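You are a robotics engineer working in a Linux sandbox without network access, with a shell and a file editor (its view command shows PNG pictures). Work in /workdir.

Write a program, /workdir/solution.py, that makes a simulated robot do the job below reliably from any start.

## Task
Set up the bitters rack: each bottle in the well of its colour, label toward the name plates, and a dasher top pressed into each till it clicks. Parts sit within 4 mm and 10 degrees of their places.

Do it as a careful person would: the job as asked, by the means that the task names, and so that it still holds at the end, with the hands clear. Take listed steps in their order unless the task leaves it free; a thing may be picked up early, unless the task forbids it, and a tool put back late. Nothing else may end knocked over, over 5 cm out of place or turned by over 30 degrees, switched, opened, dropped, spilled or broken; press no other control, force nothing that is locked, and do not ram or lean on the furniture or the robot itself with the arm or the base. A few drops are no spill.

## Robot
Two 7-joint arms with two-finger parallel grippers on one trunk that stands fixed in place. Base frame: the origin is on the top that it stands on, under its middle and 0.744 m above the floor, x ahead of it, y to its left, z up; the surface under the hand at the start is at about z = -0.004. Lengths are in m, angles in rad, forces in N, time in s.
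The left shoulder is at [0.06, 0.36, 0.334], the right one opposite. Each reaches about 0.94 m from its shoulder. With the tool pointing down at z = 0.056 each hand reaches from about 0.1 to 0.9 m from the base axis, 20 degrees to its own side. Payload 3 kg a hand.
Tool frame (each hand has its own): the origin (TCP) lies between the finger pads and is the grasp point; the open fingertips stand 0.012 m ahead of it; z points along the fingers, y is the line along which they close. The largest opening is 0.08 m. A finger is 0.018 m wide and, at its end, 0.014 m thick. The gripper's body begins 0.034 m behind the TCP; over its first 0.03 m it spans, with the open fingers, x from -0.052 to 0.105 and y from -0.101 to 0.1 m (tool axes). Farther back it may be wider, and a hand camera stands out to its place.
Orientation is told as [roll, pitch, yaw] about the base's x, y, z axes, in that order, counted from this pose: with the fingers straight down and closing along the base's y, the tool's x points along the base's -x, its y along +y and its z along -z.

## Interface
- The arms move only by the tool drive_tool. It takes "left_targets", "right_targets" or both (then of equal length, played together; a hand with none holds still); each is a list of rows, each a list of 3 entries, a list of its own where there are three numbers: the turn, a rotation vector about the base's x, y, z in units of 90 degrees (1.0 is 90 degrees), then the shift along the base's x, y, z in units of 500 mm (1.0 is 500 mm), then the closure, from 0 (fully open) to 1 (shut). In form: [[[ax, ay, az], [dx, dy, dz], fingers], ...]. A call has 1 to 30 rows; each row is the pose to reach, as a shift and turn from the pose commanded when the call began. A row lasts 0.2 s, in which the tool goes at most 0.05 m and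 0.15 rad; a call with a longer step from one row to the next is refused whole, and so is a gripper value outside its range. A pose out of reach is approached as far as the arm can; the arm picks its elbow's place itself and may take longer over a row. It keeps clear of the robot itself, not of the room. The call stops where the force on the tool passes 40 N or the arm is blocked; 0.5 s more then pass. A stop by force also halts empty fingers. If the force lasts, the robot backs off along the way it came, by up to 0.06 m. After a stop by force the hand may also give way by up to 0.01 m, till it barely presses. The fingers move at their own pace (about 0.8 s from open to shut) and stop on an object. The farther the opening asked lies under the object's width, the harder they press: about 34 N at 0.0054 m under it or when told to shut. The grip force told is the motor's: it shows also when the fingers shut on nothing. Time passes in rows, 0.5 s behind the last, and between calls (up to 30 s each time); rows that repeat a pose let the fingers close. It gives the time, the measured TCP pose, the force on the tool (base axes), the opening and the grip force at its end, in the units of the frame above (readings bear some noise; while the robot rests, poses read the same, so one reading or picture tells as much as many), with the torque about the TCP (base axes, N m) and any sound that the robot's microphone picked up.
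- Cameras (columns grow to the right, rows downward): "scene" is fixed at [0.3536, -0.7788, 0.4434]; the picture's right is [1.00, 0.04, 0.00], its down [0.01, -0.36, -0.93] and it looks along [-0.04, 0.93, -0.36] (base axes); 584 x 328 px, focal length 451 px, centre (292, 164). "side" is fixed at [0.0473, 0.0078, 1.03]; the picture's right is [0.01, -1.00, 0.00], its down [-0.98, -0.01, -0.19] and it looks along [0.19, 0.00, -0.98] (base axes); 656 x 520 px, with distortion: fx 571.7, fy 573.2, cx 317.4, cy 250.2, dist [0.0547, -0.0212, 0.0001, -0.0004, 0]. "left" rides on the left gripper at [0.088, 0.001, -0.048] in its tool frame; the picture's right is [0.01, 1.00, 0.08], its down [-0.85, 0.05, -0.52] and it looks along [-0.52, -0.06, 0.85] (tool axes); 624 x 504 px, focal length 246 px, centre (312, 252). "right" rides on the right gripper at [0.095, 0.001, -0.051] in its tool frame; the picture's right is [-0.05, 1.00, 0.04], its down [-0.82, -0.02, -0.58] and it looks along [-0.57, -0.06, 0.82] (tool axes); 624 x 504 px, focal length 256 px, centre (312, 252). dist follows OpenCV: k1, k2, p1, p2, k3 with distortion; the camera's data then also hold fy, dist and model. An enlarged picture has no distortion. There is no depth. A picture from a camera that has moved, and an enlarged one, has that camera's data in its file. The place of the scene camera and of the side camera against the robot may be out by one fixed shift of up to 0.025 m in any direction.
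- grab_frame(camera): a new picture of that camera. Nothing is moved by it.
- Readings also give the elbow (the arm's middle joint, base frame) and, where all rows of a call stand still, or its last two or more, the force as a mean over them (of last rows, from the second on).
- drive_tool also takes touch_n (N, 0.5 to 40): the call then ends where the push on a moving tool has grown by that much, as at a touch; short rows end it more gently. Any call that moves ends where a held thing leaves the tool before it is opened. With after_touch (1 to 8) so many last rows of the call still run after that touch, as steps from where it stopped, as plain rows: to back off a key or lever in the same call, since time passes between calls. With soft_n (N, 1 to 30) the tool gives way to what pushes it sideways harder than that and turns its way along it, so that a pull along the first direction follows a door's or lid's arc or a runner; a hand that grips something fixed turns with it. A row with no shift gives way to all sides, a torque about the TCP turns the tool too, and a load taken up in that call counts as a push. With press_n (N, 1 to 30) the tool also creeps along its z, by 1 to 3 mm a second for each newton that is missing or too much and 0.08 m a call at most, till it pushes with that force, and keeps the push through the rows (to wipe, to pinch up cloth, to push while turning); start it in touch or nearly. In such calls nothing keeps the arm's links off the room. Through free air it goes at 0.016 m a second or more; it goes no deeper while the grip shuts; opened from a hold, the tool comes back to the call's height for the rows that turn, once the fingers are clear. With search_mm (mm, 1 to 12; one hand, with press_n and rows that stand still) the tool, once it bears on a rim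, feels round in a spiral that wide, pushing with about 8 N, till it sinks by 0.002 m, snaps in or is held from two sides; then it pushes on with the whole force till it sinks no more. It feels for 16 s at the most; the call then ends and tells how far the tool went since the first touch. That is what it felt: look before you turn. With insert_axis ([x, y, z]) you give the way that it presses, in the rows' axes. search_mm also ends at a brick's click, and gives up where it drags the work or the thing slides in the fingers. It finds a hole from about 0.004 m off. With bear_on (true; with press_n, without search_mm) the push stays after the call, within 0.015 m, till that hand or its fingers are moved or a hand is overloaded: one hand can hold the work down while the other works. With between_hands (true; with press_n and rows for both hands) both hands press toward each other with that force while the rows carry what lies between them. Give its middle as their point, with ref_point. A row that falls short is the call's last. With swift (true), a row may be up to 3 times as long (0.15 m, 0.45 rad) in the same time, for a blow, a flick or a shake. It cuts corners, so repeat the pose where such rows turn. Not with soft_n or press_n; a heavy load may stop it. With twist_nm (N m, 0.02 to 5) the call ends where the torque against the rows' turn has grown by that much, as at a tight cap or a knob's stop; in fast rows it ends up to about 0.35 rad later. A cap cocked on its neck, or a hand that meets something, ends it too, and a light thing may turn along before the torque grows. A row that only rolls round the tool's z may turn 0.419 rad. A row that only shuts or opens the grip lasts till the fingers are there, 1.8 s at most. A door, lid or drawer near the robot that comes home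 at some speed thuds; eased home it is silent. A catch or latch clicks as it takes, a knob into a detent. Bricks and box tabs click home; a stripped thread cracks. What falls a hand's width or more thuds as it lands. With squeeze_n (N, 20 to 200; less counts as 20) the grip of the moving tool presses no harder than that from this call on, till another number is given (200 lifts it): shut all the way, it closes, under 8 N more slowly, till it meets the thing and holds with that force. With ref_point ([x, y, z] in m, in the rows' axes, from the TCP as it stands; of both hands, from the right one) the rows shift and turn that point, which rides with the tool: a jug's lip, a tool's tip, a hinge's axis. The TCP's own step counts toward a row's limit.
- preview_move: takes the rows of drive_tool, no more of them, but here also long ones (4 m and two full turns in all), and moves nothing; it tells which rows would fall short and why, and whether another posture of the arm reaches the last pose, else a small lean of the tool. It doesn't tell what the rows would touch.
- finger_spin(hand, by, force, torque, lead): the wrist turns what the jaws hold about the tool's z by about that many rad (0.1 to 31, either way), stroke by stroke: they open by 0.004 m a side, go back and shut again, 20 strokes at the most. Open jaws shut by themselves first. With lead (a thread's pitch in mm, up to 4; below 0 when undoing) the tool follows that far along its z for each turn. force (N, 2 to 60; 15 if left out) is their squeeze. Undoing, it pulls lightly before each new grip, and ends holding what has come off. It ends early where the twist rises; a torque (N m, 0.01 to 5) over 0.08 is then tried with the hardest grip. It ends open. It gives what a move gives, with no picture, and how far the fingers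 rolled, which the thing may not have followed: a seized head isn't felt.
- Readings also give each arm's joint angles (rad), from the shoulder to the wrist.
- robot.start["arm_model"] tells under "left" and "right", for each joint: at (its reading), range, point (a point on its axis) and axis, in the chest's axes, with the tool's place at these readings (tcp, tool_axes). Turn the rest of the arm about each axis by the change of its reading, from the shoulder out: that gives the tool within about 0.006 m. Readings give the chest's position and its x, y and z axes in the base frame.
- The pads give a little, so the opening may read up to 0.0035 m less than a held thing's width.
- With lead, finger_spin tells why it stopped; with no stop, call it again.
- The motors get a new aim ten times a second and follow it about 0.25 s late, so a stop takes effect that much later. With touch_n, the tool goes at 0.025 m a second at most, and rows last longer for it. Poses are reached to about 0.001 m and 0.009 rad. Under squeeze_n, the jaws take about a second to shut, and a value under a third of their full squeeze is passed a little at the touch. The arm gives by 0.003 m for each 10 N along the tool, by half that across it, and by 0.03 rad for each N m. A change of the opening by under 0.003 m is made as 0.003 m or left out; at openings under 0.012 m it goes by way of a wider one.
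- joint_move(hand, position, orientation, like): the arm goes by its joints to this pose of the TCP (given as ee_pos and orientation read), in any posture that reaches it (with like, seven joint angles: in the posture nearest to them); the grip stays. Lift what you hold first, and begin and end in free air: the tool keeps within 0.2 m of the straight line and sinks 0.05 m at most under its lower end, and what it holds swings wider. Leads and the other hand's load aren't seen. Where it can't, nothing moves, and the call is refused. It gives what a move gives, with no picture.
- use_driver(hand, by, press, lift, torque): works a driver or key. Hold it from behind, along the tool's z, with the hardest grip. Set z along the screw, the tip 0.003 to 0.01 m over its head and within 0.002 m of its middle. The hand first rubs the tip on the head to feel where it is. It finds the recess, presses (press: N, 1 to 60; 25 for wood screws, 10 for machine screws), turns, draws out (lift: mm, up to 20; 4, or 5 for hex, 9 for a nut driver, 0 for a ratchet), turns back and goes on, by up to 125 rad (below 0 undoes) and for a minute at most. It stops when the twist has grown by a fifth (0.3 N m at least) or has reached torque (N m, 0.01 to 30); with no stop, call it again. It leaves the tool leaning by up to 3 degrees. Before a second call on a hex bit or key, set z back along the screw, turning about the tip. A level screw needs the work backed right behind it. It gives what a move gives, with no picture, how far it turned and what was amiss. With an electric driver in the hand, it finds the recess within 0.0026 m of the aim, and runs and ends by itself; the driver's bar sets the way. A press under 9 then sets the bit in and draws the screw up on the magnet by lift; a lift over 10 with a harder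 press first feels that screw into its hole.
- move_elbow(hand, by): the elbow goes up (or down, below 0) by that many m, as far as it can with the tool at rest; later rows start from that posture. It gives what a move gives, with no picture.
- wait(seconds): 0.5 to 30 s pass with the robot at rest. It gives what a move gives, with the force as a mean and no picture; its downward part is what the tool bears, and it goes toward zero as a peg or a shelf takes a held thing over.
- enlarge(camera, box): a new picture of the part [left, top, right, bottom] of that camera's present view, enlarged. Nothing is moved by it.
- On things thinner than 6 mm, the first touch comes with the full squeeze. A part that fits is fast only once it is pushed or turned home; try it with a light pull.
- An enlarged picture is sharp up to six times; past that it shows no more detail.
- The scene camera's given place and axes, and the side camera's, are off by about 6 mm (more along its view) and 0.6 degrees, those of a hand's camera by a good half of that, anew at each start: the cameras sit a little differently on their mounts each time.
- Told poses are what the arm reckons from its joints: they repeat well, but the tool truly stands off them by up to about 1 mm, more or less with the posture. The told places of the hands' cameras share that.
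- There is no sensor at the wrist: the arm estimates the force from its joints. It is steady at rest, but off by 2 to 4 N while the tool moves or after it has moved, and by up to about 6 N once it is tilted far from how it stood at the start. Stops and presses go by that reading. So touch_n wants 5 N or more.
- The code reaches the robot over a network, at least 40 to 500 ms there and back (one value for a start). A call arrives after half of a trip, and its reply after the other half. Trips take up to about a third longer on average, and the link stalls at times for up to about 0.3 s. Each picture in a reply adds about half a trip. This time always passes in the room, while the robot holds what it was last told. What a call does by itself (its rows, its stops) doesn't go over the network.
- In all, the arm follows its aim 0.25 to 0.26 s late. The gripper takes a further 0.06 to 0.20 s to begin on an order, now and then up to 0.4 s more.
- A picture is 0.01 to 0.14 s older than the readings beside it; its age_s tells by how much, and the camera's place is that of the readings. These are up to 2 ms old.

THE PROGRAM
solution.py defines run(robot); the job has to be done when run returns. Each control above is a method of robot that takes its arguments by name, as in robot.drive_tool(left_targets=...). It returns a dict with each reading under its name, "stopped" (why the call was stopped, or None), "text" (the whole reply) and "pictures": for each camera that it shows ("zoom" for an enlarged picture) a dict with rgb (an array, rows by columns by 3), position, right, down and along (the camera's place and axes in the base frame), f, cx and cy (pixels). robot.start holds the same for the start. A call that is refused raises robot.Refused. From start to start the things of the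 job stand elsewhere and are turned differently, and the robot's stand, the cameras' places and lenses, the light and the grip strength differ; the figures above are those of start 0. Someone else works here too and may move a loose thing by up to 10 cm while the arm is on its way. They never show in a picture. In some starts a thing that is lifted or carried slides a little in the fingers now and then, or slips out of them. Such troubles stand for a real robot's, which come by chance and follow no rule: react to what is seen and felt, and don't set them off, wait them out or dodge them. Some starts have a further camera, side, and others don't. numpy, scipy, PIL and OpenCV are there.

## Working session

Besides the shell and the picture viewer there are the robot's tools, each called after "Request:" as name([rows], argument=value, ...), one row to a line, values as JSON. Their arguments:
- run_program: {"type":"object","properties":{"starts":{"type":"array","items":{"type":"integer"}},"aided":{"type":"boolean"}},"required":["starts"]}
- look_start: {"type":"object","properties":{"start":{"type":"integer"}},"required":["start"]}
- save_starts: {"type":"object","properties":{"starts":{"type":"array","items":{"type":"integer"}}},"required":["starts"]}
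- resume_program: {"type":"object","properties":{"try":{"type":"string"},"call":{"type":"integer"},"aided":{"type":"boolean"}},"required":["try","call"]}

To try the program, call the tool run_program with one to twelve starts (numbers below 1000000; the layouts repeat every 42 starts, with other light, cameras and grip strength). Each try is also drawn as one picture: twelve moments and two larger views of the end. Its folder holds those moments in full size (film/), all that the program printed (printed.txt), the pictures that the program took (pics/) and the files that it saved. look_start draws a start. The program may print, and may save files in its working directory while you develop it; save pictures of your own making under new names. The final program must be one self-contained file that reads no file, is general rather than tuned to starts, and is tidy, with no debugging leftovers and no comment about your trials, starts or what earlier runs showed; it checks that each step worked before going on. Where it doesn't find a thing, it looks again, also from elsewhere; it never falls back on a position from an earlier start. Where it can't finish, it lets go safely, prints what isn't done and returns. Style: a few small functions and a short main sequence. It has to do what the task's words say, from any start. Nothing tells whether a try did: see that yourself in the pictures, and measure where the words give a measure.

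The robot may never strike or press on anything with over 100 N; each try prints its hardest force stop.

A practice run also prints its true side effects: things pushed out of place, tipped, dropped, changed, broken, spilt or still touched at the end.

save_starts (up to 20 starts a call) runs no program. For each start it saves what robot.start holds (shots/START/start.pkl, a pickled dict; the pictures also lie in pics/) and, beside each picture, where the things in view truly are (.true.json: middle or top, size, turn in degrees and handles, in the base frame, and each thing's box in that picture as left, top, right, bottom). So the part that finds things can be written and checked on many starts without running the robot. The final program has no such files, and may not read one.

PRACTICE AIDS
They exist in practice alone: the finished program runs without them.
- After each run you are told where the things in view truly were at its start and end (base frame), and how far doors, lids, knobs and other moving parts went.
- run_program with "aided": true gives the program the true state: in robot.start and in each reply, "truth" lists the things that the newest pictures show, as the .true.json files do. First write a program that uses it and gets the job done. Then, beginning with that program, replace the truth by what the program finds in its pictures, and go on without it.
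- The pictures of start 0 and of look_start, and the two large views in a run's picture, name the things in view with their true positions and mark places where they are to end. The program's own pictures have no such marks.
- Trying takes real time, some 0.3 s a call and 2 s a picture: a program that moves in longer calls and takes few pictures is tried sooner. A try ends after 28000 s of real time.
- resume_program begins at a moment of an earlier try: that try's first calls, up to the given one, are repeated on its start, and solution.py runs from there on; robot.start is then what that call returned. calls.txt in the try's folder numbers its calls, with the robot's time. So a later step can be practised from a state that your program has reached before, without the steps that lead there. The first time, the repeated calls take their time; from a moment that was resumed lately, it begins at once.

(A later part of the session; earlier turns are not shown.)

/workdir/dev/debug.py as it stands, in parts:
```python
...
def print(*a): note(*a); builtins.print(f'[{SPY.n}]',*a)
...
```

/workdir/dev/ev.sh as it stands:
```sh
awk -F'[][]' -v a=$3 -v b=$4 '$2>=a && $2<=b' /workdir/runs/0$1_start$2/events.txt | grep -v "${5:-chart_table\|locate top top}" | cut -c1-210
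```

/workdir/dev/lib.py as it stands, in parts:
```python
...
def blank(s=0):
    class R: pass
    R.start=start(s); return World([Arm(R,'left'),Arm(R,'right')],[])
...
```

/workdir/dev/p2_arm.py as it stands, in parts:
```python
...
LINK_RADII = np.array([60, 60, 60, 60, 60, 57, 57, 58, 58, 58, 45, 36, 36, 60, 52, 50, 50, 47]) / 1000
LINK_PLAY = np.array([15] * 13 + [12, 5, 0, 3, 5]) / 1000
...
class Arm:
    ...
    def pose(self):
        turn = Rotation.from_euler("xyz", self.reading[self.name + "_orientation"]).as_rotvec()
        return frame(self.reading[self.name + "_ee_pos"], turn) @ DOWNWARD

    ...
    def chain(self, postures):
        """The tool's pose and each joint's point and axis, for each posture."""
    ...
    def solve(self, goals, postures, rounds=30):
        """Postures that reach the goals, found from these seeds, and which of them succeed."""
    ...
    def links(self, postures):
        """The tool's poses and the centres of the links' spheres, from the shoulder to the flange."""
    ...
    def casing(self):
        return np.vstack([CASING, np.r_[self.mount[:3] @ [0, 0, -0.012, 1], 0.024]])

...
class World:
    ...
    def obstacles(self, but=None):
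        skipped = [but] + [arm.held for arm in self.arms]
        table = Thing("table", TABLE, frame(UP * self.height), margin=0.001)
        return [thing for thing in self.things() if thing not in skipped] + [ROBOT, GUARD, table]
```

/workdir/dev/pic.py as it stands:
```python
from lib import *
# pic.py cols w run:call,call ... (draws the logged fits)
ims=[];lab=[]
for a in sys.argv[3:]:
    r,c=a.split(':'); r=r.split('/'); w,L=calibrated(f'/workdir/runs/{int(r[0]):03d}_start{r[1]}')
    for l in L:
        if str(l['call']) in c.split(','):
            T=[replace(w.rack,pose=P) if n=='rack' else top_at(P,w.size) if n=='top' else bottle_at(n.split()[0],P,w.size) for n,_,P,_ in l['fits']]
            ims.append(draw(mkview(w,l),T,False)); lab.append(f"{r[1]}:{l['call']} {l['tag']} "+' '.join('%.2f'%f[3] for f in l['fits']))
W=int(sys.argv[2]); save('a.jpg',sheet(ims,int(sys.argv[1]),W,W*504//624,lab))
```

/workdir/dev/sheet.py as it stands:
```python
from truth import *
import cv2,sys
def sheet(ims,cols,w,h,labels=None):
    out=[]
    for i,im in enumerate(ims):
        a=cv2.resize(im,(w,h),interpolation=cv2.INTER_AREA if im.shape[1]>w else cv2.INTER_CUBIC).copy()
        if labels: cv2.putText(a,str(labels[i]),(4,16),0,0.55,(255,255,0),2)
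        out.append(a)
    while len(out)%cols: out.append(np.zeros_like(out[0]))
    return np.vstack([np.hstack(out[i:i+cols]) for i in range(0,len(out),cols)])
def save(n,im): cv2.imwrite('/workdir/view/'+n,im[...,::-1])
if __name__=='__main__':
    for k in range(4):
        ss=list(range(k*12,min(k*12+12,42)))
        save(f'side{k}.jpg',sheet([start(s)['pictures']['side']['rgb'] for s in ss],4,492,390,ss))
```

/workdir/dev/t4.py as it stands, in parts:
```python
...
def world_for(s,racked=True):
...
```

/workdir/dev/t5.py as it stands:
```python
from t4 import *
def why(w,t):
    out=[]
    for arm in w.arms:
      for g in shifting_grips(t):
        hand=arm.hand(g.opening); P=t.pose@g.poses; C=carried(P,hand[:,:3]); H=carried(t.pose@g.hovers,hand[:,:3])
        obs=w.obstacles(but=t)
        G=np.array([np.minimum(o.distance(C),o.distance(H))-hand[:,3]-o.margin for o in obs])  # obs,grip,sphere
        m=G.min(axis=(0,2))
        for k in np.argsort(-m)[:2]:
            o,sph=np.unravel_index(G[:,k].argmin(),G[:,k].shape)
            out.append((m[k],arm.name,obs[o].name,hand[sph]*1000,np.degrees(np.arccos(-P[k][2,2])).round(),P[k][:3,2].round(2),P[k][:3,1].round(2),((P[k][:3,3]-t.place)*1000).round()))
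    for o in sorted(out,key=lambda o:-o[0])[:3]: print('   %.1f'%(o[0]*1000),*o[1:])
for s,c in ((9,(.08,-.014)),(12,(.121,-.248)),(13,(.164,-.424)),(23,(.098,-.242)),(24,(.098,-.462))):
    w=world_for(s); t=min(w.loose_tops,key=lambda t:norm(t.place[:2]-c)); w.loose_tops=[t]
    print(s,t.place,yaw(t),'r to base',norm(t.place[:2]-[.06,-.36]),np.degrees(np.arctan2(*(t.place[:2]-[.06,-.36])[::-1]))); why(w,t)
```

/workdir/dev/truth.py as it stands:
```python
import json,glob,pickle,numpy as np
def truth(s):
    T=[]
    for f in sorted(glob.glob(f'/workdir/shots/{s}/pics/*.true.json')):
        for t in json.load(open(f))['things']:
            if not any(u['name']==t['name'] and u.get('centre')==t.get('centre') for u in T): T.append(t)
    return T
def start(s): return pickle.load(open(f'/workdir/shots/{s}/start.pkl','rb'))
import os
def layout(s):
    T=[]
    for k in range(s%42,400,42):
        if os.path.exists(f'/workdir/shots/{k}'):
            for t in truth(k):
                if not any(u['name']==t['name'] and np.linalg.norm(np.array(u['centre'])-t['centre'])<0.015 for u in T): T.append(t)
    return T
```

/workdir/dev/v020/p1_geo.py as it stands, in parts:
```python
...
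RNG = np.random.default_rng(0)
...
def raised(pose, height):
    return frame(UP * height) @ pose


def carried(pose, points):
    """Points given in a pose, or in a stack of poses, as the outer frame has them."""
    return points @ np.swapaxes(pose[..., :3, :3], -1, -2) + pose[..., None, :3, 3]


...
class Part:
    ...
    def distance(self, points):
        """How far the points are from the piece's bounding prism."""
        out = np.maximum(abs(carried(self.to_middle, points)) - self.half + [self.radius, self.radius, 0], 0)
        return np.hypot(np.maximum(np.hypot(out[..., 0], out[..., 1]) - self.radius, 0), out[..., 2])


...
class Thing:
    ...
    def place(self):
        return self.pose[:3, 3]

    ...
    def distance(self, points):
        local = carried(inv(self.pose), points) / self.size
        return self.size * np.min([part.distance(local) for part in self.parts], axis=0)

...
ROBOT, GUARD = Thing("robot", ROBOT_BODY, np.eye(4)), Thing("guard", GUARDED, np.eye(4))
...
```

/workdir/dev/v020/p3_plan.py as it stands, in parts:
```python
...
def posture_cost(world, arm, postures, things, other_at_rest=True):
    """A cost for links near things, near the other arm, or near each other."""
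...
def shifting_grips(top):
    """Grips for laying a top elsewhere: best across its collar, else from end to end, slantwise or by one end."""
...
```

View /workdir/runs/021_start30/film.png

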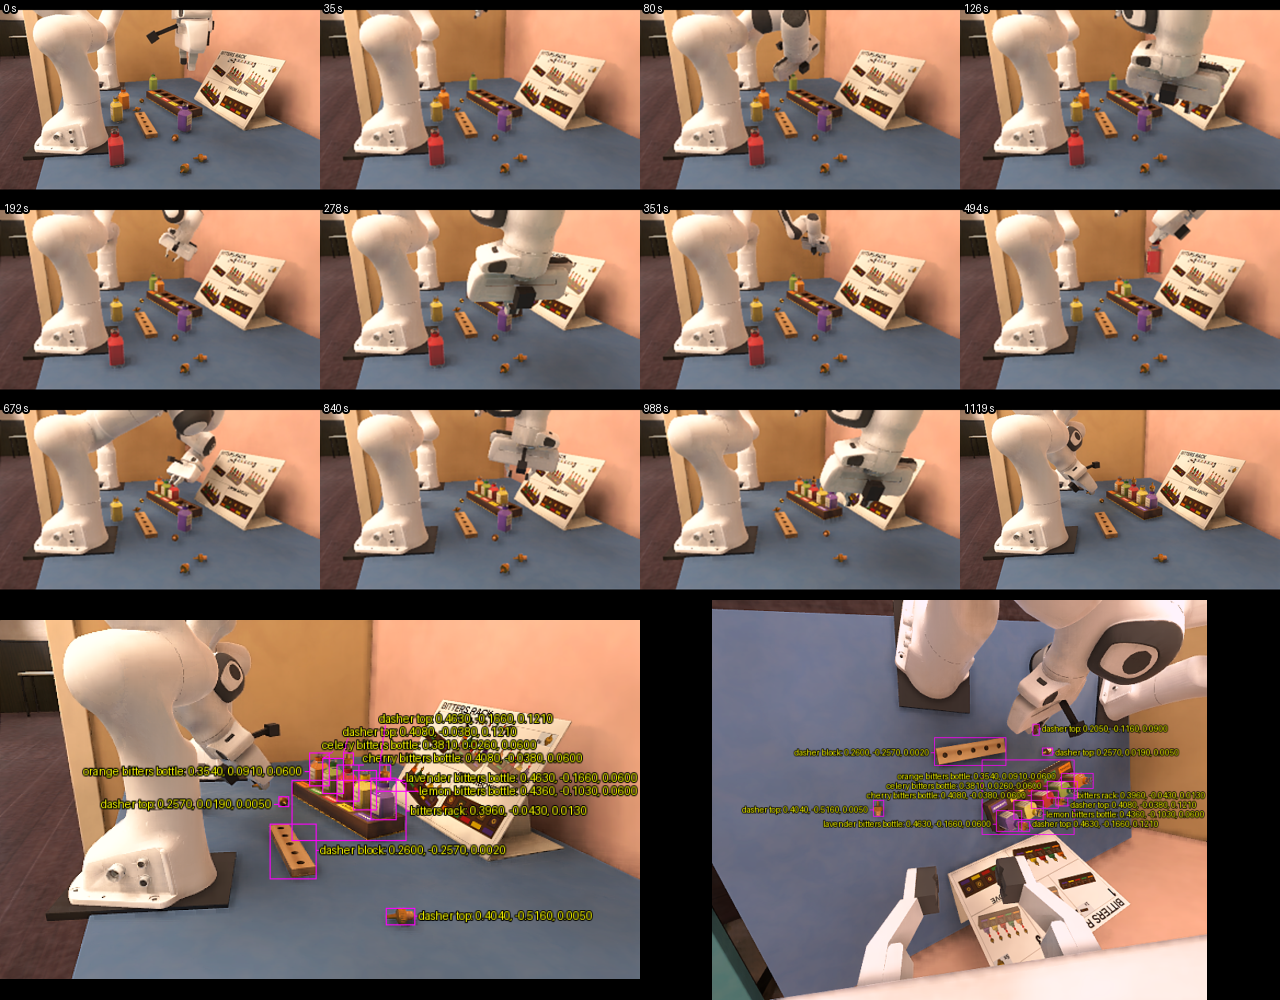

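```bash
cd /workdir/dev; cat > u2.py <<'E'
from t4 import *
def terms(w,arm,q):
    postures=np.array([q]); pose,links=arm.links(postures)
    other=[a for a in w.arms if a is not arm][0]; op,ol=other.links(other.rest[None])
    mine=np.concatenate([links,carried(pose,arm.casing()[:,:3])],1); theirs=np.concatenate([ol,carried(op,other.casing()[:,:3])],1)
    radii=np.r_[LINK_RADII,arm.casing()[:,3]]
    def gap(first,sp,second): return (norm(mine[:,first,None]-sp[:,None,second],axis=3)-radii[first,None]-radii[second]).min()
    for t in w.obstacles():
        d=t.distance(links[0,4:])-(LINK_RADII+LINK_PLAY)[4:]-t.margin
        if d.min()<.04: print('   ',t.name,(d*1000).round(0))
    print('   other %.0f self %.0f %.0f'%(1000*gap(slice(4,None),theirs,slice(None))-35,1000*gap(slice(13,None),mine,slice(0,5))-15,1000*gap(slice(18,None),mine,slice(7,13))-5),'cost',posture_cost(w,arm,postures,w.obstacles()))
if __name__=='__main__':
  w=world_for(30); a=w.arms[0]; q=np.array([1.025, 0.571, 0.424, 2.15, -1.037, 1.044, -0.454])
  for h in (0,.02,.045,.06):
    p,ok=a.solve(raised(a.chain(q[None])[0],h),q[None],rounds=6); print(h,p); terms(w,a,p[0])
  w=world_for(26); a=w.arms[0]
  for q in ([1.56, 0.7, -0.623, 1.819, -0.677, 0.63, 1.868],[1.934, 0.951, -1.011, 1.855, -0.552, 0.59, 1.934],[1.3,0.37,-0.28,1.76,-0.84,0.95,1.76]): print(q); terms(w,a,q)
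E
OMP_NUM_THREADS=1 python3 u2.py; grep -h "as far as\|s far as" ../runs/02[01]*/events.txt | cut -c1-230 | head -30; grep -h "REFUSED" ../runs/02[01]*/events.txt | cut -c1-330; grep -c "glide off" ../runs/02[01]*/events.txt
```

```text
0 [[ 1.03  0.57  0.42  2.15 -1.04  1.04 -0.45]]
   other 5 self 322 117 cost [1.92]
0.02 [[ 1.01  0.52  0.44  2.17 -1.    1.06 -0.49]]
   other -6 self 320 119 cost [inf]
0.045 [[ 1.    0.46  0.46  2.19 -0.96  1.08 -0.53]]
   other -18 self 317 121 cost [inf]
0.06 [[ 0.99  0.42  0.48  2.19 -0.94  1.09 -0.55]]
   other -24 self 316 122 cost [inf]
[1.56, 0.7, -0.623, 1.819, -0.677, 0.63, 1.868]
   other 100 self 351 137 cost [0.18]
[1.934, 0.951, -1.011, 1.855, -0.552, 0.59, 1.934]
    robot [ 81. -20.  69.  35.  68. 102. 182. 239. 240. 217. 206. 139. 178. 226.]
   other 60 self 349 141 cost [inf]
[1.3, 0.37, -0.28, 1.76, -0.84, 0.95, 1.76]
   other 97 self 355 128 cost [0.08]
[157] ! drive_tool left  {'s far as the arm can': "row 19 (row 19: the arm would meet the robot's body; short by 0.005 m and 0.035 rad)"}
[40] ! drive_tool left  {'s far as the arm can': 'row 9 (row 9: the arm would meet the other arm; short by 0.011 m and 0.07 rad)'}
[514] ! drive_tool left  {'s far as the arm can': 'row 1 (row 1: the arm would meet the other arm; short by 0.007 m and 0.0 rad)'}
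[515] ! drive_tool left  {'s far as the arm can': 'row 1 (row 1: the arm would meet the other arm; short by 0.011 m and 0.0 rad)'}
[516] ! drive_tool left  {'s far as the arm can': 'row 1 (row 1: the arm would meet the other arm; short by 0.011 m and 0.0 rad)'}
[517] ! drive_tool left  {'s far as the arm can': 'row 1 (row 1: the arm would meet the other arm; short by 0.011 m and 0.0 rad)'}
[518] ! drive_tool left  {'s far as the arm can': 'row 1 (row 1: the arm would meet the other arm; short by 0.011 m and 0.0 rad)'}
[519] ! drive_tool left  {'s far as the arm can': 'row 1 (row 1: the arm would meet the other arm; short by 0.011 m and 0.0 rad)'}
[520] ! drive_tool left  {'s far as the arm can': 'row 1 (row 1: the arm would meet the other arm; short by 0.011 m and 0.0 rad)'}
[521] ! drive_tool left  {'s far as the arm can': 'row 1 (row 1: the arm would meet the other arm; short by 0.011 m and 0.0 rad)'}
[522] ! drive_tool left  {'s far as the arm can': 'row 1 (row 1: the arm would meet the other arm; short by 0.011 m and 0.0 rad)'}
[152] REFUSED joint_move it found no way there; nothing moved [ 0.92  0.38  0.59  2.44 -0.27 -0.1  -0.21] [0.115, 0.042, 0.44, 2.276, -0.108, 0.934, -0.328]
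[366] REFUSED joint_move it found no way there; nothing moved [-1.35  0.14  2.    1.94  0.57  1.63 -2.08] [-0.536, -0.105, 1.08, 1.918, 0.733, 1.747, -2.211]
[156] REFUSED joint_move it found no way there; nothing moved [ 0.13  0.41  1.6   2.34 -0.79  1.21 -2.63] [0.37, -0.051, 0.874, 2.292, -0.072, 1.478, -1.593]
[39] REFUSED joint_move it found no way there; nothing moved [ 0.96  0.9   0.61  1.1  -0.88  1.82 -1.02] [0.428, 0.88, 0.932, 1.482, -0.552, 1.436, -0.422]
[110] REFUSED joint_move it found no way there; nothing moved [-0.17  0.49  0.98  2.27  0.22  0.58 -1.73] [-1.335, -0.569, 2.063, 2.176, 1.236, 1.119, -2.334]
[134] REFUSED joint_move it found no way there; nothing moved [ 0.72  1.28  1.1   1.06 -0.81  1.29 -1.45] [0.353, 0.494, 0.703, 1.637, -0.37, 1.496, -0.862]
[376] REFUSED joint_move it found no way there; nothing moved [ 1.18  0.39  0.37  2.36 -0.55  0.13  0.31] [0.761, 0.216, 0.284, 2.251, -0.37, 0.616, 0.126]
[378] REFUSED joint_move it found no way there; nothing moved [ 1.38  0.54  0.14  2.31 -0.63 -0.    0.4 ] [0.932, 0.447, 0.585, 2.323, -0.857, 0.204, 0.531]
[82] REFUSED joint_move it found no way there; nothing moved [-1.6   0.27  1.88  2.49 -0.04  1.02 -1.44] [-0.86, -0.19, 1.138, 2.477, 0.417, 1.1, -1.812]
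[86] REFUSED joint_move it found no way there; nothing moved [-2.17  0.59  2.57  2.5   0.04  0.75 -0.75] [-0.649, -0.723, 0.778, 2.41, 1.033, 1.213, -1.45]
[196] REFUSED joint_move it found no way there; nothing moved [-0.4  -0.3   0.38  2.21 -0.    2.08 -3.28] [-1.883, 0.627, 2.107, 2.197, -0.194, 2.142, -2.681]
[396] REFUSED joint_move it found no way there; nothing moved [-0.99 -0.1   1.08  2.61  0.12  0.75  0.2 ] [-1.744, 0.215, 1.773, 2.601, -0.323, 0.785, 0.524]
[400] REFUSED joint_move it found no way there; nothing moved [-0.65 -0.28  0.71  2.6  -0.14  0.95 -0.47] [-1.923, 0.485, 2.011, 2.539, -0.752, 1.22, 0.016]
[174] REFUSED joint_move it found no way there; nothing moved [ 0.85 -0.43  0.73  2.73 -0.03  1.29  1.17] [0.826, -0.689, 0.56, 2.239, -0.094, 1.965, 0.888]
[37] REFUSED joint_move it found no way there; nothing moved [ 1.11  0.97  0.41  0.94 -0.86  1.73 -1.27] [-0.361, 0.644, 1.068, 2.227, 1.122, 0.532, 1.0]
[76] REFUSED joint_move it found no way there; nothing moved [ 1.43  0.95 -0.33  0.93 -0.22  1.59 -1.55] [0.766, 0.874, 0.29, 1.314, -0.007, 1.262, -0.744]
[42] REFUSED joint_move it found no way there; nothing moved [ 1.28  0.94 -0.01  0.95 -0.56  1.73 -0.85] [0.583, 0.864, 0.541, 1.333, -0.248, 1.431, -0.225]
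[371] REFUSED joint_move it found no way there; nothing moved [ 0.75  0.94  0.73  1.4  -0.48  1.51  0.34] [0.593, 1.1, 1.005, 1.386, -0.724, 1.609, 0.463]
[39] REFUSED joint_move it found no way there; nothing moved [ 0.85  0.87  0.62  1.25 -0.67  1.95  0.53] [0.113, -0.305, 0.19, 2.59, 1.269, 1.211, 0.599]
[252] REFUSED joint_move it found no way there; nothing moved [ 0.98  0.78  0.4   1.53 -0.67  1.31 -0.54] [0.119, 0.169, 0.363, 1.698, 0.606, 1.709, -2.136]
[281] REFUSED joint_move it found no way there; nothing moved [ 1.45  0.74 -0.19  1.56 -0.27  1.18 -0.76] [0.508, 0.122, 0.058, 1.932, 0.159, 1.246, 0.272]
../runs/020_start13/events.txt:8
../runs/020_start14/events.txt:0
../runs/020_start15/events.txt:2
../runs/020_start16/events.txt:6
../runs/020_start17/events.txt:5
../runs/020_start18/events.txt:4
../runs/020_start19/events.txt:0
../runs/020_start20/events.txt:3
../runs/021_start21/events.txt:9
../runs/021_start22/events.txt:16
../runs/021_start23/events.txt:1
../runs/021_start24/events.txt:2
../runs/021_start25/events.txt:3
../runs/021_start26/events.txt:8
../runs/021_start27/events.txt:2
../runs/021_start28/events.txt:4
../runs/021_start29/events.txt:1
../runs/021_start30/events.txt:1
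../runs/021_start31/events.txt:5
../runs/021_start32/events.txt:6
```

```bash
cd /workdir/dev; python3 - <<'E'
from truth import layout
import numpy as np
for u in layout(24): print(u['name'],np.round(u['centre'],3),u['yaw'],u['size'])
E
ls ../shots/24 ../shots/24/pics; cat plotlay.py; OMP_NUM_THREADS=1 python3 t5.py | tail -4
```

```text
bitters rack [ 0.418 -0.215  0.013] -79.0 [0.352, 0.101, 0.039]
orange bitters bottle [0.369 0.04  0.046] 83.0 [0.041, 0.041, 0.104]
celery bitters bottle [ 0.298 -0.433  0.046] 72.0 [0.041, 0.041, 0.104]
cherry bitters bottle [0.447 0.141 0.046] 29.0 [0.041, 0.041, 0.104]
lemon bitters bottle [ 0.142 -0.013  0.046] -141.0 [0.041, 0.041, 0.104]
lavender bitters bottle [ 0.397 -0.549  0.046] 132.0 [0.041, 0.041, 0.104]
dasher top [ 0.148 -0.145  0.004] 83.0 [0.022, 0.022, 0.039]
dasher top [ 0.098 -0.462  0.004] 132.0 [0.022, 0.022, 0.039]
dasher top [0.237 0.076 0.004] 154.0 [0.022, 0.022, 0.039]
dasher top [ 0.219 -0.054  0.004] 49.0 [0.022, 0.022, 0.039]
dasher top [ 0.361 -0.469  0.004] 18.0 [0.022, 0.022, 0.039]
leaflet [ 0.644 -0.238  0.137] -95.0 [0.453, 0.208, 0.286]
../shots/24:
pics
start.pkl

../shots/24/pics:
000_left.json
000_left.png
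000_left.true.json
000_right.json
000_right.png
000_right.true.json
000_scene.json
000_scene.png
000_scene.true.json
000_side.json
000_side.png
000_side.true.json
from sheet import *
col={'orange':(255,140,0),'celery':(0,200,0),'cherry':(255,0,0),'lemon':(220,220,0),'lavender':(150,0,255)}
ims=[]
names=set()
for s in range(42):
    im=np.full((280,330,3),255,np.uint8)
    P=lambda x,y:(int(165-y*280),int(235-x*280))
    for sy in(1,-1):
        cv2.circle(im,P(.06,.36*sy),int(.075*280),(120,120,120),1)
        cv2.rectangle(im,P(.06-.19,.36*sy-.11),P(.06+.09,.36*sy+.11),(120,120,120),1)
    cv2.circle(im,P(0,0),int(.058*280),(0,0,0),1)
    T=layout(s)
    print(s,len(T),[ (t['tilt']) for t in T], [t['size'][0] for t in T if t['name']=='bitters rack'], T[0]['foot_top_z'][0], [t['foot_top_z'][0] for t in T if 'bottle' in t['name']])
    for t in T:
        names.add(t['name'])
        c=np.array(t['centre'][:2]);a=np.radians(t['yaw']);R=np.array([[np.cos(a),-np.sin(a)],[np.sin(a),np.cos(a)]])
        pts=[P(*(c+R@(np.array(t['size'][:2])*k/2))) for k in([1,1],[1,-1],[-1,-1],[-1,1])]
        cv2.fillPoly(im,[np.array(pts)],col.get(t['name'].split()[0],(0,0,0) if t['name']=='dasher top' else (170,150,130)))
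    ims.append(im)
print(names)
save('lay.png',sheet(ims,7,280,238,list(range(42))))
24 [ 0.1  -0.46  0.  ] 132.0 r to base 0.10884851859350227 -69.56717132060132
   1.7 left table [ 94.67   2.99 -59.11  24.  ] 27.0 [-0.21  0.4  -0.89] [-0.89 -0.45  0.  ] [ 11. -21.   7.]
   1.7 left table [ 94.67   2.99 -59.11  24.  ] 27.0 [-0.09  0.44 -0.89] [-0.98 -0.21  0.  ] [  5. -23.   7.]
   1.4 left guard [-41.   0. -58.  16.] 27.0 [-0.3   0.34 -0.89] [-0.74 -0.67 -0.  ] [ 16. -18.   7.]
```

View /workdir/runs/021_start24/film.png

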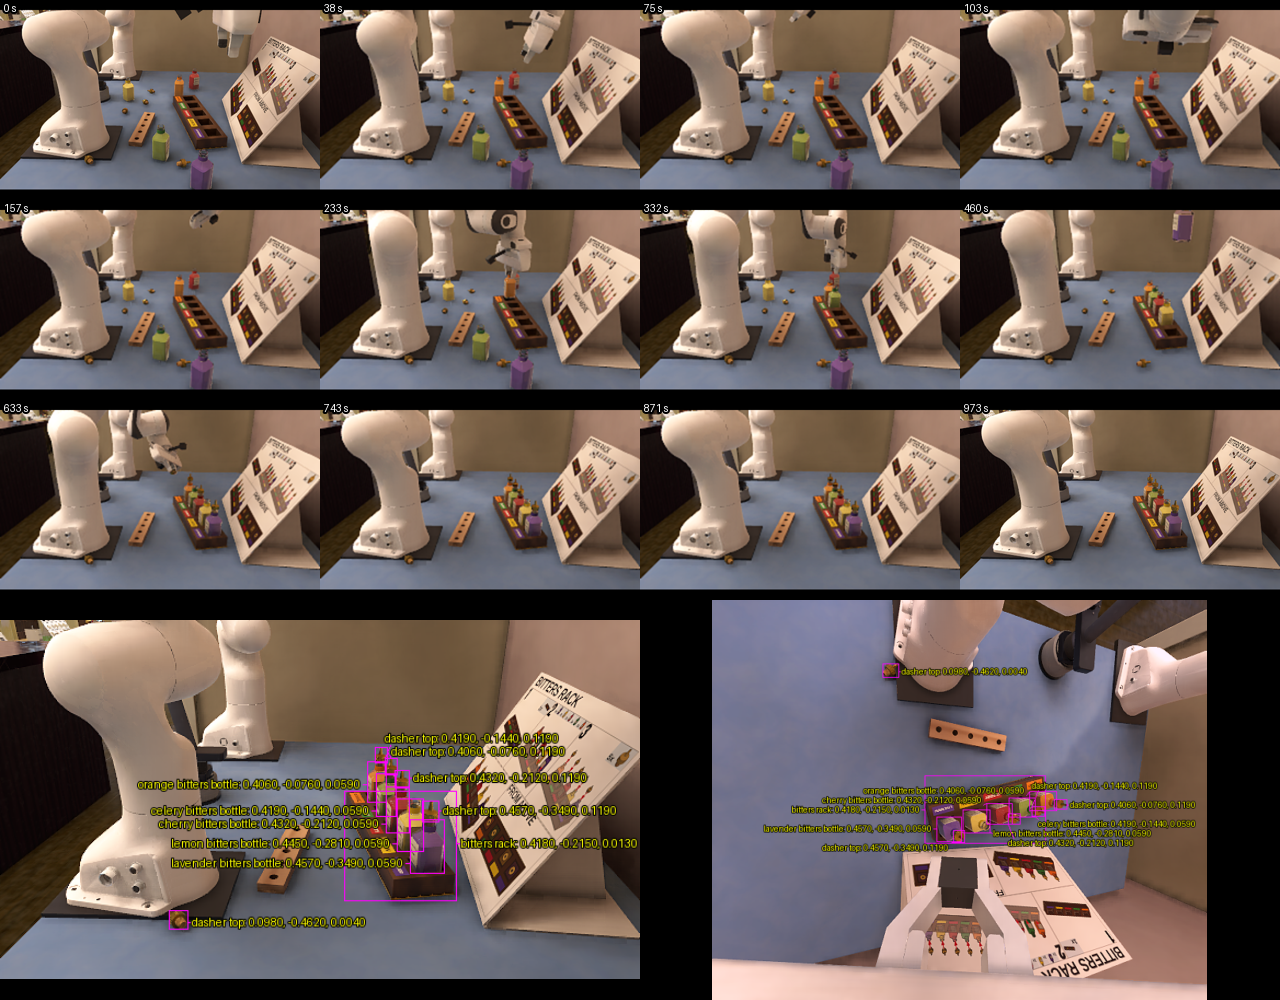

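```bash
cd /workdir/dev; cat > u3.py <<'E'
from u2 import *
w=world_for(24); t=min(w.loose_tops,key=lambda t:norm(t.place[:2]-(.098,-.462))); w.loose_tops=[t]
arm=w.arms[1]; print(arm.mount[:3,3],w.arms[0].mount[:3,3])
for g in shifting_grips(t):
    hand=arm.hand(g.opening); P=t.pose@g.poses; C=carried(P,hand[:,:3]); H=carried(t.pose@g.hovers,hand[:,:3]); obs=w.obstacles(but=t)
    G=np.array([np.minimum(o.distance(C),o.distance(H))-hand[:,3]-o.margin for o in obs]); m=G.min(axis=(0,2))
    for k in np.argsort(-m)[:5]:
        o,sph=np.unravel_index(G[:,k].argmin(),G[:,k].shape)
        print(round(m[k]*1000,1),obs[o].name,hand[sph]*1000,np.degrees(np.arccos(-P[k][2,2])).round(),P[k][:3,2].round(2),((P[k][:3,3]-t.place)*1000).round(),'guard',(G[-2,k].min()*1000).round(1),hand[G[-2,k].argmin()]*1000)
        seeds=RNG.uniform([-1,-0.6,-1,1.6,-1.5,0.2,-3.6],[1,0.9,1,2.7,1.5,1.9,2.0],(80,7)); seeds[:,0]+=-1.2*arm.axes[0,2]
        q,ok=arm.solve(P[[k]*80],seeds); q=q[ok]; c=posture_cost(w,arm,q,obs); print('    solved',ok.sum(),np.isfinite(c).sum(),q[c.argmin()]); terms(w,arm,q[c.argmin()])
import pickle
M=[]
for s in range(0,60,3):
    ww=blank(s); M.append(np.r_[ww.arms[0].mount[:3,3],ww.arms[1].mount[:3,3]])
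print(np.min(M,0)*1000,np.max(M,0)*1000)
E
OMP_NUM_THREADS=1 python3 u3.py; cat probe2.py
```

```text
[ 0.1  -0.   -0.05] [ 0.09  0.   -0.05]
-0.8 table [102.12   0.04 -60.11  24.  ] 27.0 [-0.3   0.34 -0.89] [ 16. -18.   7.] guard 1.4 [-41.   0. -58.  16.]
    solved 3 3 [-0.52  0.68 -0.6   2.66 -2.52 -0.44 -0.89]
    guard [265. 326. 305. 301. 261. 224. 194. 166. 140.  98. 129. 102.  62.  34.]
   other 603 self 115 91 cost [0.38]
-0.8 table [102.12   0.04 -60.11  24.  ] 27.0 [-0.38  0.25 -0.89] [ 20. -13.   7.] guard -0.1 [-41.   0. -58.  16.]
    solved 3 3 [-0.31  0.7  -0.66  2.69 -2.5  -0.41 -1.02]
    guard [264. 326. 304. 298. 258. 221. 191. 163. 137.  93. 124.  95.  55.  28.]
   other 578 self 104 96 cost [0.47]
-0.8 table [102.12   0.04 -60.11  24.  ] 27.0 [-0.21  0.4  -0.89] [ 11. -21.   7.] guard 2.2 [-41.   0. -58.  16.]
    solved 3 3 [-1.61  0.68  0.59  2.68  2.37 -0.49  0.85]
    guard [265. 305. 326. 299. 258. 221. 220. 217. 198. 148. 123. 106.  65.  37.]
   other 666 self 120 94 cost [0.35]
-3.8 guard [-41.   0. -58.  16.] 22.0 [-0.17  0.33 -0.93] [ 11. -21.   7.] guard -3.8 [-41.   0. -58.  16.]
    solved 5 5 [-1.49  0.58  0.5   2.73  2.43 -0.36  0.82]
    guard [276. 319. 335. 306. 264. 224. 219. 214. 192. 137. 112.  92.  53.  27.]
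   other 644 self 108 100 cost [0.48]
-4.3 guard [-41.   0. -58.  16.] 22.0 [-0.25  0.28 -0.93] [ 16. -18.   7.] guard -4.3 [-41.   0. -58.  16.]
    solved 3 3 [-1.32  0.58  0.49  2.77  2.32 -0.37  0.83]
    guard [276. 320. 336. 304. 261. 220. 215. 211. 188. 130. 100.  88.  50.  24.]
   other 640 self 107 100 cost [0.53]
-0.8 table [102.12   0.04 -60.11  24.  ] 27.0 [ 0.02  0.45 -0.89] [ -1. -24.   7.] guard 1.3 [-41.   0. -58.  16.]
    solved 1 1 [-1.23  0.63 -0.33  2.66 -2.57 -0.43 -0.51]
    guard [271. 326. 314. 304. 263. 225. 192. 161. 132.  88. 125. 101.  61.  34.]
   other 648 self 131 82 cost [0.42]
-0.8 table [102.12   0.04 -60.11  24.  ] 27.0 [-0.09  0.44 -0.89] [  5. -23.   7.] guard 2.2 [-41.   0. -58.  16.]
    solved 5 5 [-0.86  0.67 -0.56  2.68 -2.4  -0.48 -0.81]
    guard [266. 326. 307. 300. 259. 222. 187. 154. 125.  83. 123. 106.  65.  37.]
   other 635 self 114 87 cost [0.36]
-3.9 guard [-41.   0. -58.  16.] 22.0 [-0.08  0.37 -0.93] [  5. -23.   7.] guard -3.9 [-41.   0. -58.  16.]
    solved 5 5 [-1.79  0.63  0.68  2.76  2.28 -0.39  1.1 ]
    guard [271. 314. 335. 302. 260. 220. 216. 212. 190. 135. 107.  91.  53.  26.]
   other 651 self 97 109 cost [0.49]
-4.4 guard [-41.   0. -58.  16.] 22.0 [ 0.02  0.37 -0.93] [ -1. -24.   7.] guard -4.4 [-41.   0. -58.  16.]
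    solved 6 6 [-1.94  0.62  0.69  2.76  2.34 -0.36  1.16]
    guard [272. 314. 336. 303. 260. 221. 215. 210. 188. 133. 108.  88.  49.  23.]
   other 645 self 92 113 cost [0.56]
-10.0 guard [-14. -96. -41.   7.] 27.0 [-0.43  0.14 -0.89] [22. -7.  7.] guard -10.0 [-14. -96. -41.   7.]
    solved 5 5 [-0.72  0.6   0.18  2.72  2.52 -0.36  0.4 ]
    guard [274. 320. 326. 300. 257. 217. 212. 207. 184. 128. 102.  84.  45.  19.]
   other 610 self 128 88 cost [0.66]
[ 86.19  -4.71 -53.41  83.6   -4.6  -52.6 ] [ 95.8   6.7 -48.1  96.5   4.9 -45.9]
def run(robot):
    unseen = Thing("unseen", [slab(200, 900, 0, 290)], frame(X * 0.62))
    world = World([Arm(robot, "left"), Arm(robot, "right")], [unseen])
    rise(world); stand_back(world)
    sw=Arm.swing
    def swing(s,p):
        t=s.robot.wait(seconds=.5)['time'] if 0 else max(a.reading['time'] for a in world.arms); P=s.pose; j=s.joints; sw(s,p)
        print('swing %.1fs d %.2f turn %.2f dj %.2f off %.2f'%(s.reading['time']-t,norm((s.pose-P)[:3,3]),norm(turn_between(P,s.pose)),abs(j-s.joints).max(),abs(p-s.joints).max()))
    survey(world)
    b=world.bottles['lavender']; examine(world,b); g=neck_grips(b); g.costs=abs(g.costs-2.25)*10
    Arm.swing=swing
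    arm=fetch(world,plan_pick(world,b,[g])); arm.drive(raised(arm.aim,.1)); P=arm.aim
    for a in (0,30,60,90,90,0):
        Q=min((P@spin(Y,k*a) for k in (-1,1)),key=lambda Q:Q[2,2]); arm.drive(Q); r=robot.wait(seconds=1)
        T=robot.grab_frame(camera=arm.name)['truth']; print(a,[u['tilt'] for u in T if 'lav' in u['name']],np.degrees(np.arccos(arm.load().pose[2,2])).round(),r[arm.name+'_contact_force'],r[arm.name+'_ft_torque'],r[arm.name+'_finger_force'])
    stand_back(world)
```

```bash
cd /workdir/dev; cat > u4.py <<'E'
from u2 import *
import re,glob
for f in sorted(glob.glob('/workdir/runs/02[01]*/events.txt')):
  s=int(f.split('start')[1].split('/')[0]); w=None; L=open(f).read().split('\n')
  for i,l in enumerate(L):
    if 'REFUSED' not in l: continue
    w=w or world_for(s); w.bottles={}; w.loose_tops=[]; w.fixtures=[]
    a,b=re.findall(r'\[([^\]]*)\]',l)[1:3]; a=np.array(a.split(),float); b=np.array(b.split(','),float)
    arm=max(w.arms,key=lambda m:-m.side*m.chain(a[None])[0][0,1,3]); other=w.arms[arm.name=='left']
    Q=np.linspace(b,a,9); pose,links=arm.links(Q); op,ol=other.links(other.rest[None])
    mine=np.concatenate([links,carried(pose,arm.casing()[:,:3])],1); theirs=np.concatenate([ol,carried(op,other.casing()[:,:3])],1); radii=np.r_[LINK_RADII,arm.casing()[:,3]]
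    g=(norm(mine[:,4:,None]-theirs[:,None],axis=3)-radii[4:,None]-radii).min(axis=(1,2))
    d=(ROBOT.distance(mine[:,4:])-radii[4:])
    print(s,l[:5],arm.name[0],pose[-1,:3,3],'other %.0f %.0f'%(g.min()*1e3,g[-1]*1e3),'post %.0f %.0f'%(d.min()*1e3,d[-1].min()*1e3),4+d[-1].argmin(),'FAIL' if any('fell short' in x for x in L[i:i+4]) else '')
E
OMP_NUM_THREADS=1 python3 u4.py
```

```text
13 [152] r [0.05 0.21 0.15] other 60 60 post -23 -23 13 FAIL
13 [366] r [0.37 0.01 0.44] other 306 308 post 230 238 4 
16 [156] r [0.06 0.1  0.22] other 49 52 post -33 -33 13 FAIL
17 [39]  r [0.33 0.26 0.23] other -2 -2 post 92 92 13 FAIL
21 [110] r [0.39 0.07 0.15] other 264 284 post 96 217 4 
21 [134] r [0.24 0.38 0.14] other 14 14 post 76 76 34 
21 [376] r [0.02 0.2  0.11] other 38 62 post -31 -31 13 
21 [378] r [0.03 0.2  0.05] other 61 79 post -33 -33 13 
22 [82]  l [0.44 0.22 0.21] other 428 528 post 225 231 4 
22 [86]  l [0.48 0.16 0.41] other 362 479 post 95 209 4 
22 [196] r [ 0.34 -0.36  0.4 ] other 447 447 post 207 230 4 
22 [396] r [ 0.46 -0.33  0.16] other 453 453 post 220 227 40 
22 [400] l [0.45 0.38 0.22] other 435 435 post 217 221 5 
23 [174] r [ 0.11 -0.1   0.22] other 144 172 post -20 -11 13 
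24 [37]  r [0.35 0.3  0.22] other -18 -18 post 64 64 13 FAIL
24 [76]  r [0.37 0.29 0.23] other 10 10 post 71 71 6 
28 [42]  r [0.37 0.26 0.22] other 1 1 post 71 71 13 FAIL
29 [371] l [ 0.24 -0.24  0.12] other 62 62 post 39 41 39 
30 [39]  l [ 0.31 -0.18  0.2 ] other 90 90 post 102 102 39 
31 [252] r [0.3  0.23 0.11] other -8 -8 post 58 58 13 FAIL
31 [281] r [0.29 0.24 0.11] other -27 -27 post 34 34 13 FAIL
```

```bash
cd /workdir/dev; sh ev.sh 21 28 370 382; sh ev.sh 21 28 440 449;  sh ev.sh 21 28 510 518; sh ev.sh 21 28 560 640 | grep "orange"; sh ev.sh 21 23 455 470; sh ev.sh 21 30 120 130;  sh ev.sh 21 30 225 240; OMP_NUM_THREADS=1 python3 pic.py 3 520 21/28:381,448,517
```

```text
[381] locate held_top top 0.53 [-0.3  0.1 -4.2] [ 0.  -0.   0.2]
[381] locate held_top top 0.55 [-0.4 -0.2 -4.3] [ 1.1 -0.   7.4]
[381] locate held_top orange bottle 0.21 [0. 0. 0.] [0. 0. 0.]
[381] Setback: the orange bottle is not where it was.
[448] locate held_top top 0.59 [ 0.  -0.6 -1.8] [0.  0.  0.2]
[448] locate held_top top 0.59 [ 0.1 -0.7 -1.9] [0.5 0.1 1.9]
[448] locate held_top orange bottle 0.21 [0. 0. 0.] [0. 0. 0.]
[448] Setback: the orange bottle is not where it was.
[517] locate held_top top 0.56 [-0.2 -0.5 -2.1] [0.  0.  0.3]
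[517] locate held_top top 0.57 [-0.1 -0.6 -2.1] [0.8 0.2 2.4]
[517] locate held_top orange bottle 0.20 [0. 0. 0.] [0. 0. 0.]
[517] Setback: the orange bottle is not where it was.
[588] locate held_top orange bottle 0.35 [-0.2  0.1  1.1] [-0.  0. -0.]
[457] locate put_top top 0.70 [1.6 1.4 0. ] [0. 0. 0.]
[457] plan top [ 0.098 -0.242  0.009] left [ 1.57  0.52 -0.15  2.34 -0.55 -0.12  0.59]
[463] locate re_top top 0.73 [-0.2  1.3  0. ] [-0.  -0.   0.5]
[468] Setback: the fingers did not get round the top.
[128] ! joint_move left stopped (left hand): the arm was blocked; the commanded pose is now the measured one {'omething, up to 34 N': '', 'posture': ([-0.87, -0.44, -0.19, 2.92, -0.03, 1.25, 0.02], [-0.661, -0.
[128] Setback: the left arm fell short of its goal.
[129] ! joint_move left  {'something, up to 8 N': ''}
[226] fetch cherry r c5.0 w20.1 tilt 45
[235] locate put_rack rack 0.92 [ 0.  -0.2  0. ] [0.  0.  0.2]
[236] locate held_top cherry bottle 0.46 [-0.7  0.6  2.2] [-0.   0.1 -0.1]
[236] locate held_top cherry bottle 0.69 [3.  1.2 0.3] [ 1.1 -3.2 -4.3]
[239] ! drive_tool right  {'ince the first touch': [0.0024, 0.0012, -0.0017]}
[239] Setback: the cherry bottle did not go down all the way.
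```

View /workdir/view/a.jpg

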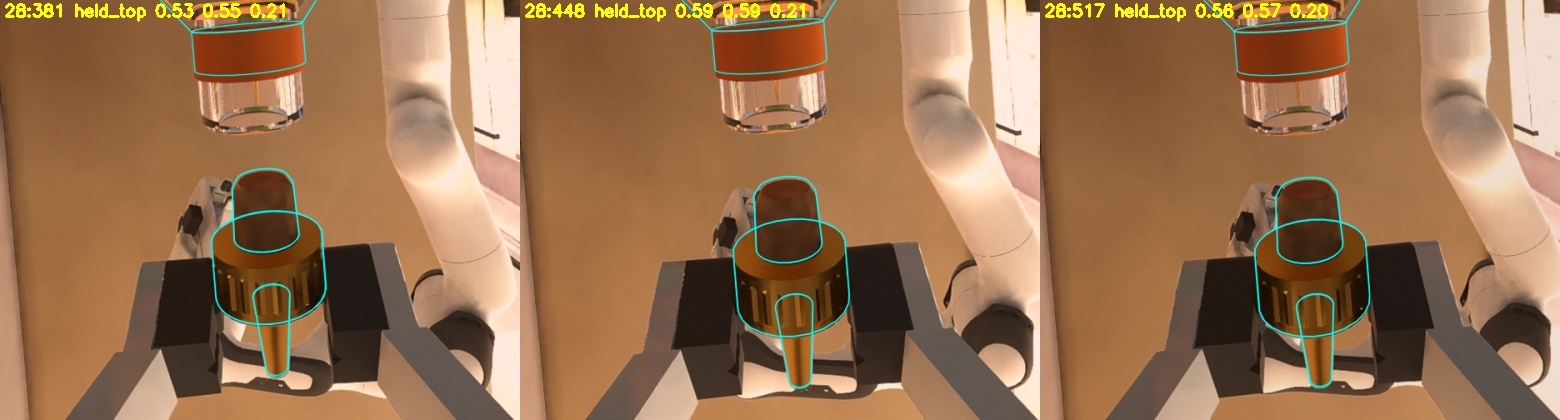

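```bash
cd /workdir/dev; grep -h "omething" ../runs/01[5-9]*/events.txt ../runs/02*/events.txt | cut -c1-330; grep -l "omething" ../runs/01[5-9]*/events.txt ../runs/02*/events.txt; sh ev.sh 21 30 95 140; sed -i 's/arm=max(w.arms,key=lambda m:-m.side\*m.chain(a\[None\])\[0\]\[0,1,3\]);/arm=w.arms[0];/' u4.py; OMP_NUM_THREADS=1 python3 u4.py; cat v1.py v2.py v3.py | head -60
```

```text
[128] ! joint_move left stopped (left hand): the arm was blocked; the commanded pose is now the measured one {'omething, up to 34 N': '', 'posture': ([-0.87, -0.44, -0.19, 2.92, -0.03, 1.25, 0.02], [-0.661, -0.365, -0.105, 2.552, 0.038, 1.581, -0.204])}
[129] ! joint_move left  {'something, up to 8 N': ''}
../runs/021_start30/events.txt
[98] ! drive_tool right stopped in row 4 (right hand): the held thing left the tool; the commanded pose is now the {}
[98] Setback: the celery bottle left the fingers.
[128] ! joint_move left stopped (left hand): the arm was blocked; the commanded pose is now the measured one {'omething, up to 34 N': '', 'posture': ([-0.87, -0.44, -0.19, 2.92, -0.03, 1.25, 0.02], [-0.661, -0.
[128] Setback: the left arm fell short of its goal.
[129] ! joint_move left  {'something, up to 8 N': ''}
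13 [152] l [ 0.05 -0.21  0.15] other 60 60 post 51 51 14 FAIL
13 [366] l [ 0.37 -0.01  0.44] other 304 307 post 230 238 4 
16 [156] l [ 0.06 -0.1   0.22] other 49 59 post 39 39 33 FAIL
17 [39]  l [ 0.33 -0.26  0.23] other 69 69 post 121 121 16 FAIL
21 [110] l [ 0.39 -0.07  0.15] other 274 313 post 96 217 4 
21 [134] l [ 0.24 -0.38  0.14] other 62 88 post 76 76 34 
21 [376] l [ 0.02 -0.2   0.11] other 38 62 post 40 40 40 
21 [378] l [ 0.03 -0.2   0.05] other 61 79 post 25 25 40 
22 [82]  l [0.44 0.22 0.21] other 428 528 post 225 231 4 
22 [86]  l [0.48 0.16 0.41] other 362 479 post 95 209 4 
22 [196] l [0.34 0.36 0.4 ] other 458 458 post 207 229 4 
22 [396] l [0.46 0.33 0.16] other 462 462 post 226 233 40 
22 [400] l [0.45 0.38 0.22] other 435 435 post 217 221 5 
23 [174] l [0.11 0.1  0.22] other 155 172 post 41 41 15 
24 [37]  l [ 0.35 -0.3   0.22] other 60 60 post 115 115 5 FAIL
24 [76]  l [ 0.37 -0.29  0.23] other 64 74 post 71 71 5 
28 [42]  l [ 0.37 -0.26  0.22] other 75 75 post 91 91 5 FAIL
29 [371] l [ 0.24 -0.24  0.12] other 62 62 post 39 41 39 
30 [39]  l [ 0.31 -0.18  0.2 ] other 90 90 post 102 102 39 
31 [252] l [ 0.3  -0.23  0.11] other 35 35 post 70 70 15 FAIL
31 [281] l [ 0.29 -0.24  0.11] other 32 32 post 67 67 15 FAIL
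from lib import *
ims=[];lab=[]
def central(v,T,name): 
    c=[t for t in T if name in t['name']]
    return min(c,key=lambda t:norm(v.project(np.array([t['centre']]))[0]-np.array(v.rgb.shape[1::-1])/2)) if c else None
for r in runs(sys.argv[1]):
    w,L=calibrated(r)
    for l in [l for l in L if l['tag'] in sys.argv[2].split(',')][eval('np.s_[%s]'%sys.argv[3])]:
        v=mkview(w,l); u=central(v,l['truth'],l['name'].split()[0]); 
        if u is None: continue
        t=from_t(u,w.size); ims.append(draw(v,[t],False)); lab.append(r[-7:]+' '+str(l['call']))
save('a.jpg',sheet(ims,3,624,504,lab))
from lib import *
ims=[];lab=[]
for r,w,l,v,u in cases(sys.argv[1],sys.argv[2]):
    if u['tilt']>2: continue
    t=from_t(u,w.size); e=v.told[:3,3]-t.place; a=np.cross(UP,e); a/=norm(a)
    if abs(e[2])/norm(e)>.3: continue
    g=np.mgrid[24:-36:-.125,-16:16:.125]/1000*w.size; im=picture(v,t.place+g[0][...,None]*UP+g[1][...,None]*a); im=np.uint8(255*(im/255)**.6)
    for z in range(20,-36,-5): cv2.line(im,(0,(24-z)*8),(10 if z else 30,(24-z)*8),(0,255,255))
    for x in range(-15,16,5): cv2.line(im,((16+x)*8,0),((16+x)*8,10),(0,255,255))
    ims.append(im); lab.append('%.0f'%np.degrees(np.arcsin(e[2]/norm(e))))
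    if len(ims)>=6: break
save('a.jpg',sheet(ims,6,256,480,lab))
from lib import *
ims=[];lab=[];C=[]
for r in runs('015*'):
    w,L=calibrated(r)
    for l in L:
        if l['tag']!='survey' and 'held' not in l['tag']: continue
        import json
        j=json.load(open(l['file'][:-4]+'.json')); P=camera_pose(j); q=carried(inv(P),np.array([[0,0,.0],[0,0,.2]])); px=q[:,:2]/q[:,2:]*j['f']+[j['cx'],j['cy']]
        if q[:,2].min()>0 and (px>20).all() and (px<[600,480]).all(): C.append((norm(px[0]-px[1])*(abs(P[1,3])/norm(P[:2,3])),w,l))
for _,w,l in sorted(C,key=lambda c:-c[0])[:4]:
    v=mkview(w,l); g=np.mgrid[.26:-.04:-.0006,-.12:.12:.0006]; e=v.told[:3,3]*[1,1,0]; a=np.cross(UP,e); a/=norm(a)*np.sign(a[0]); im=picture(v,g[0][...,None]*UP+g[1][...,None]*a); im=np.uint8(255*(im/255)**.6)
    for z in range(0,260,50): cv2.line(im,(0,int((260-z)/.6)),(20,int((260-z)/.6)),(0,255,255))
    for x in range(-100,101,50): cv2.line(im,(int((120+x)/.6),480),(int((120+x)/.6),500),(0,255,255))
    ims.append(im); lab.append(str(v.told[:3,3]))
save('a.jpg',sheet(ims,4,400,500,lab))
```

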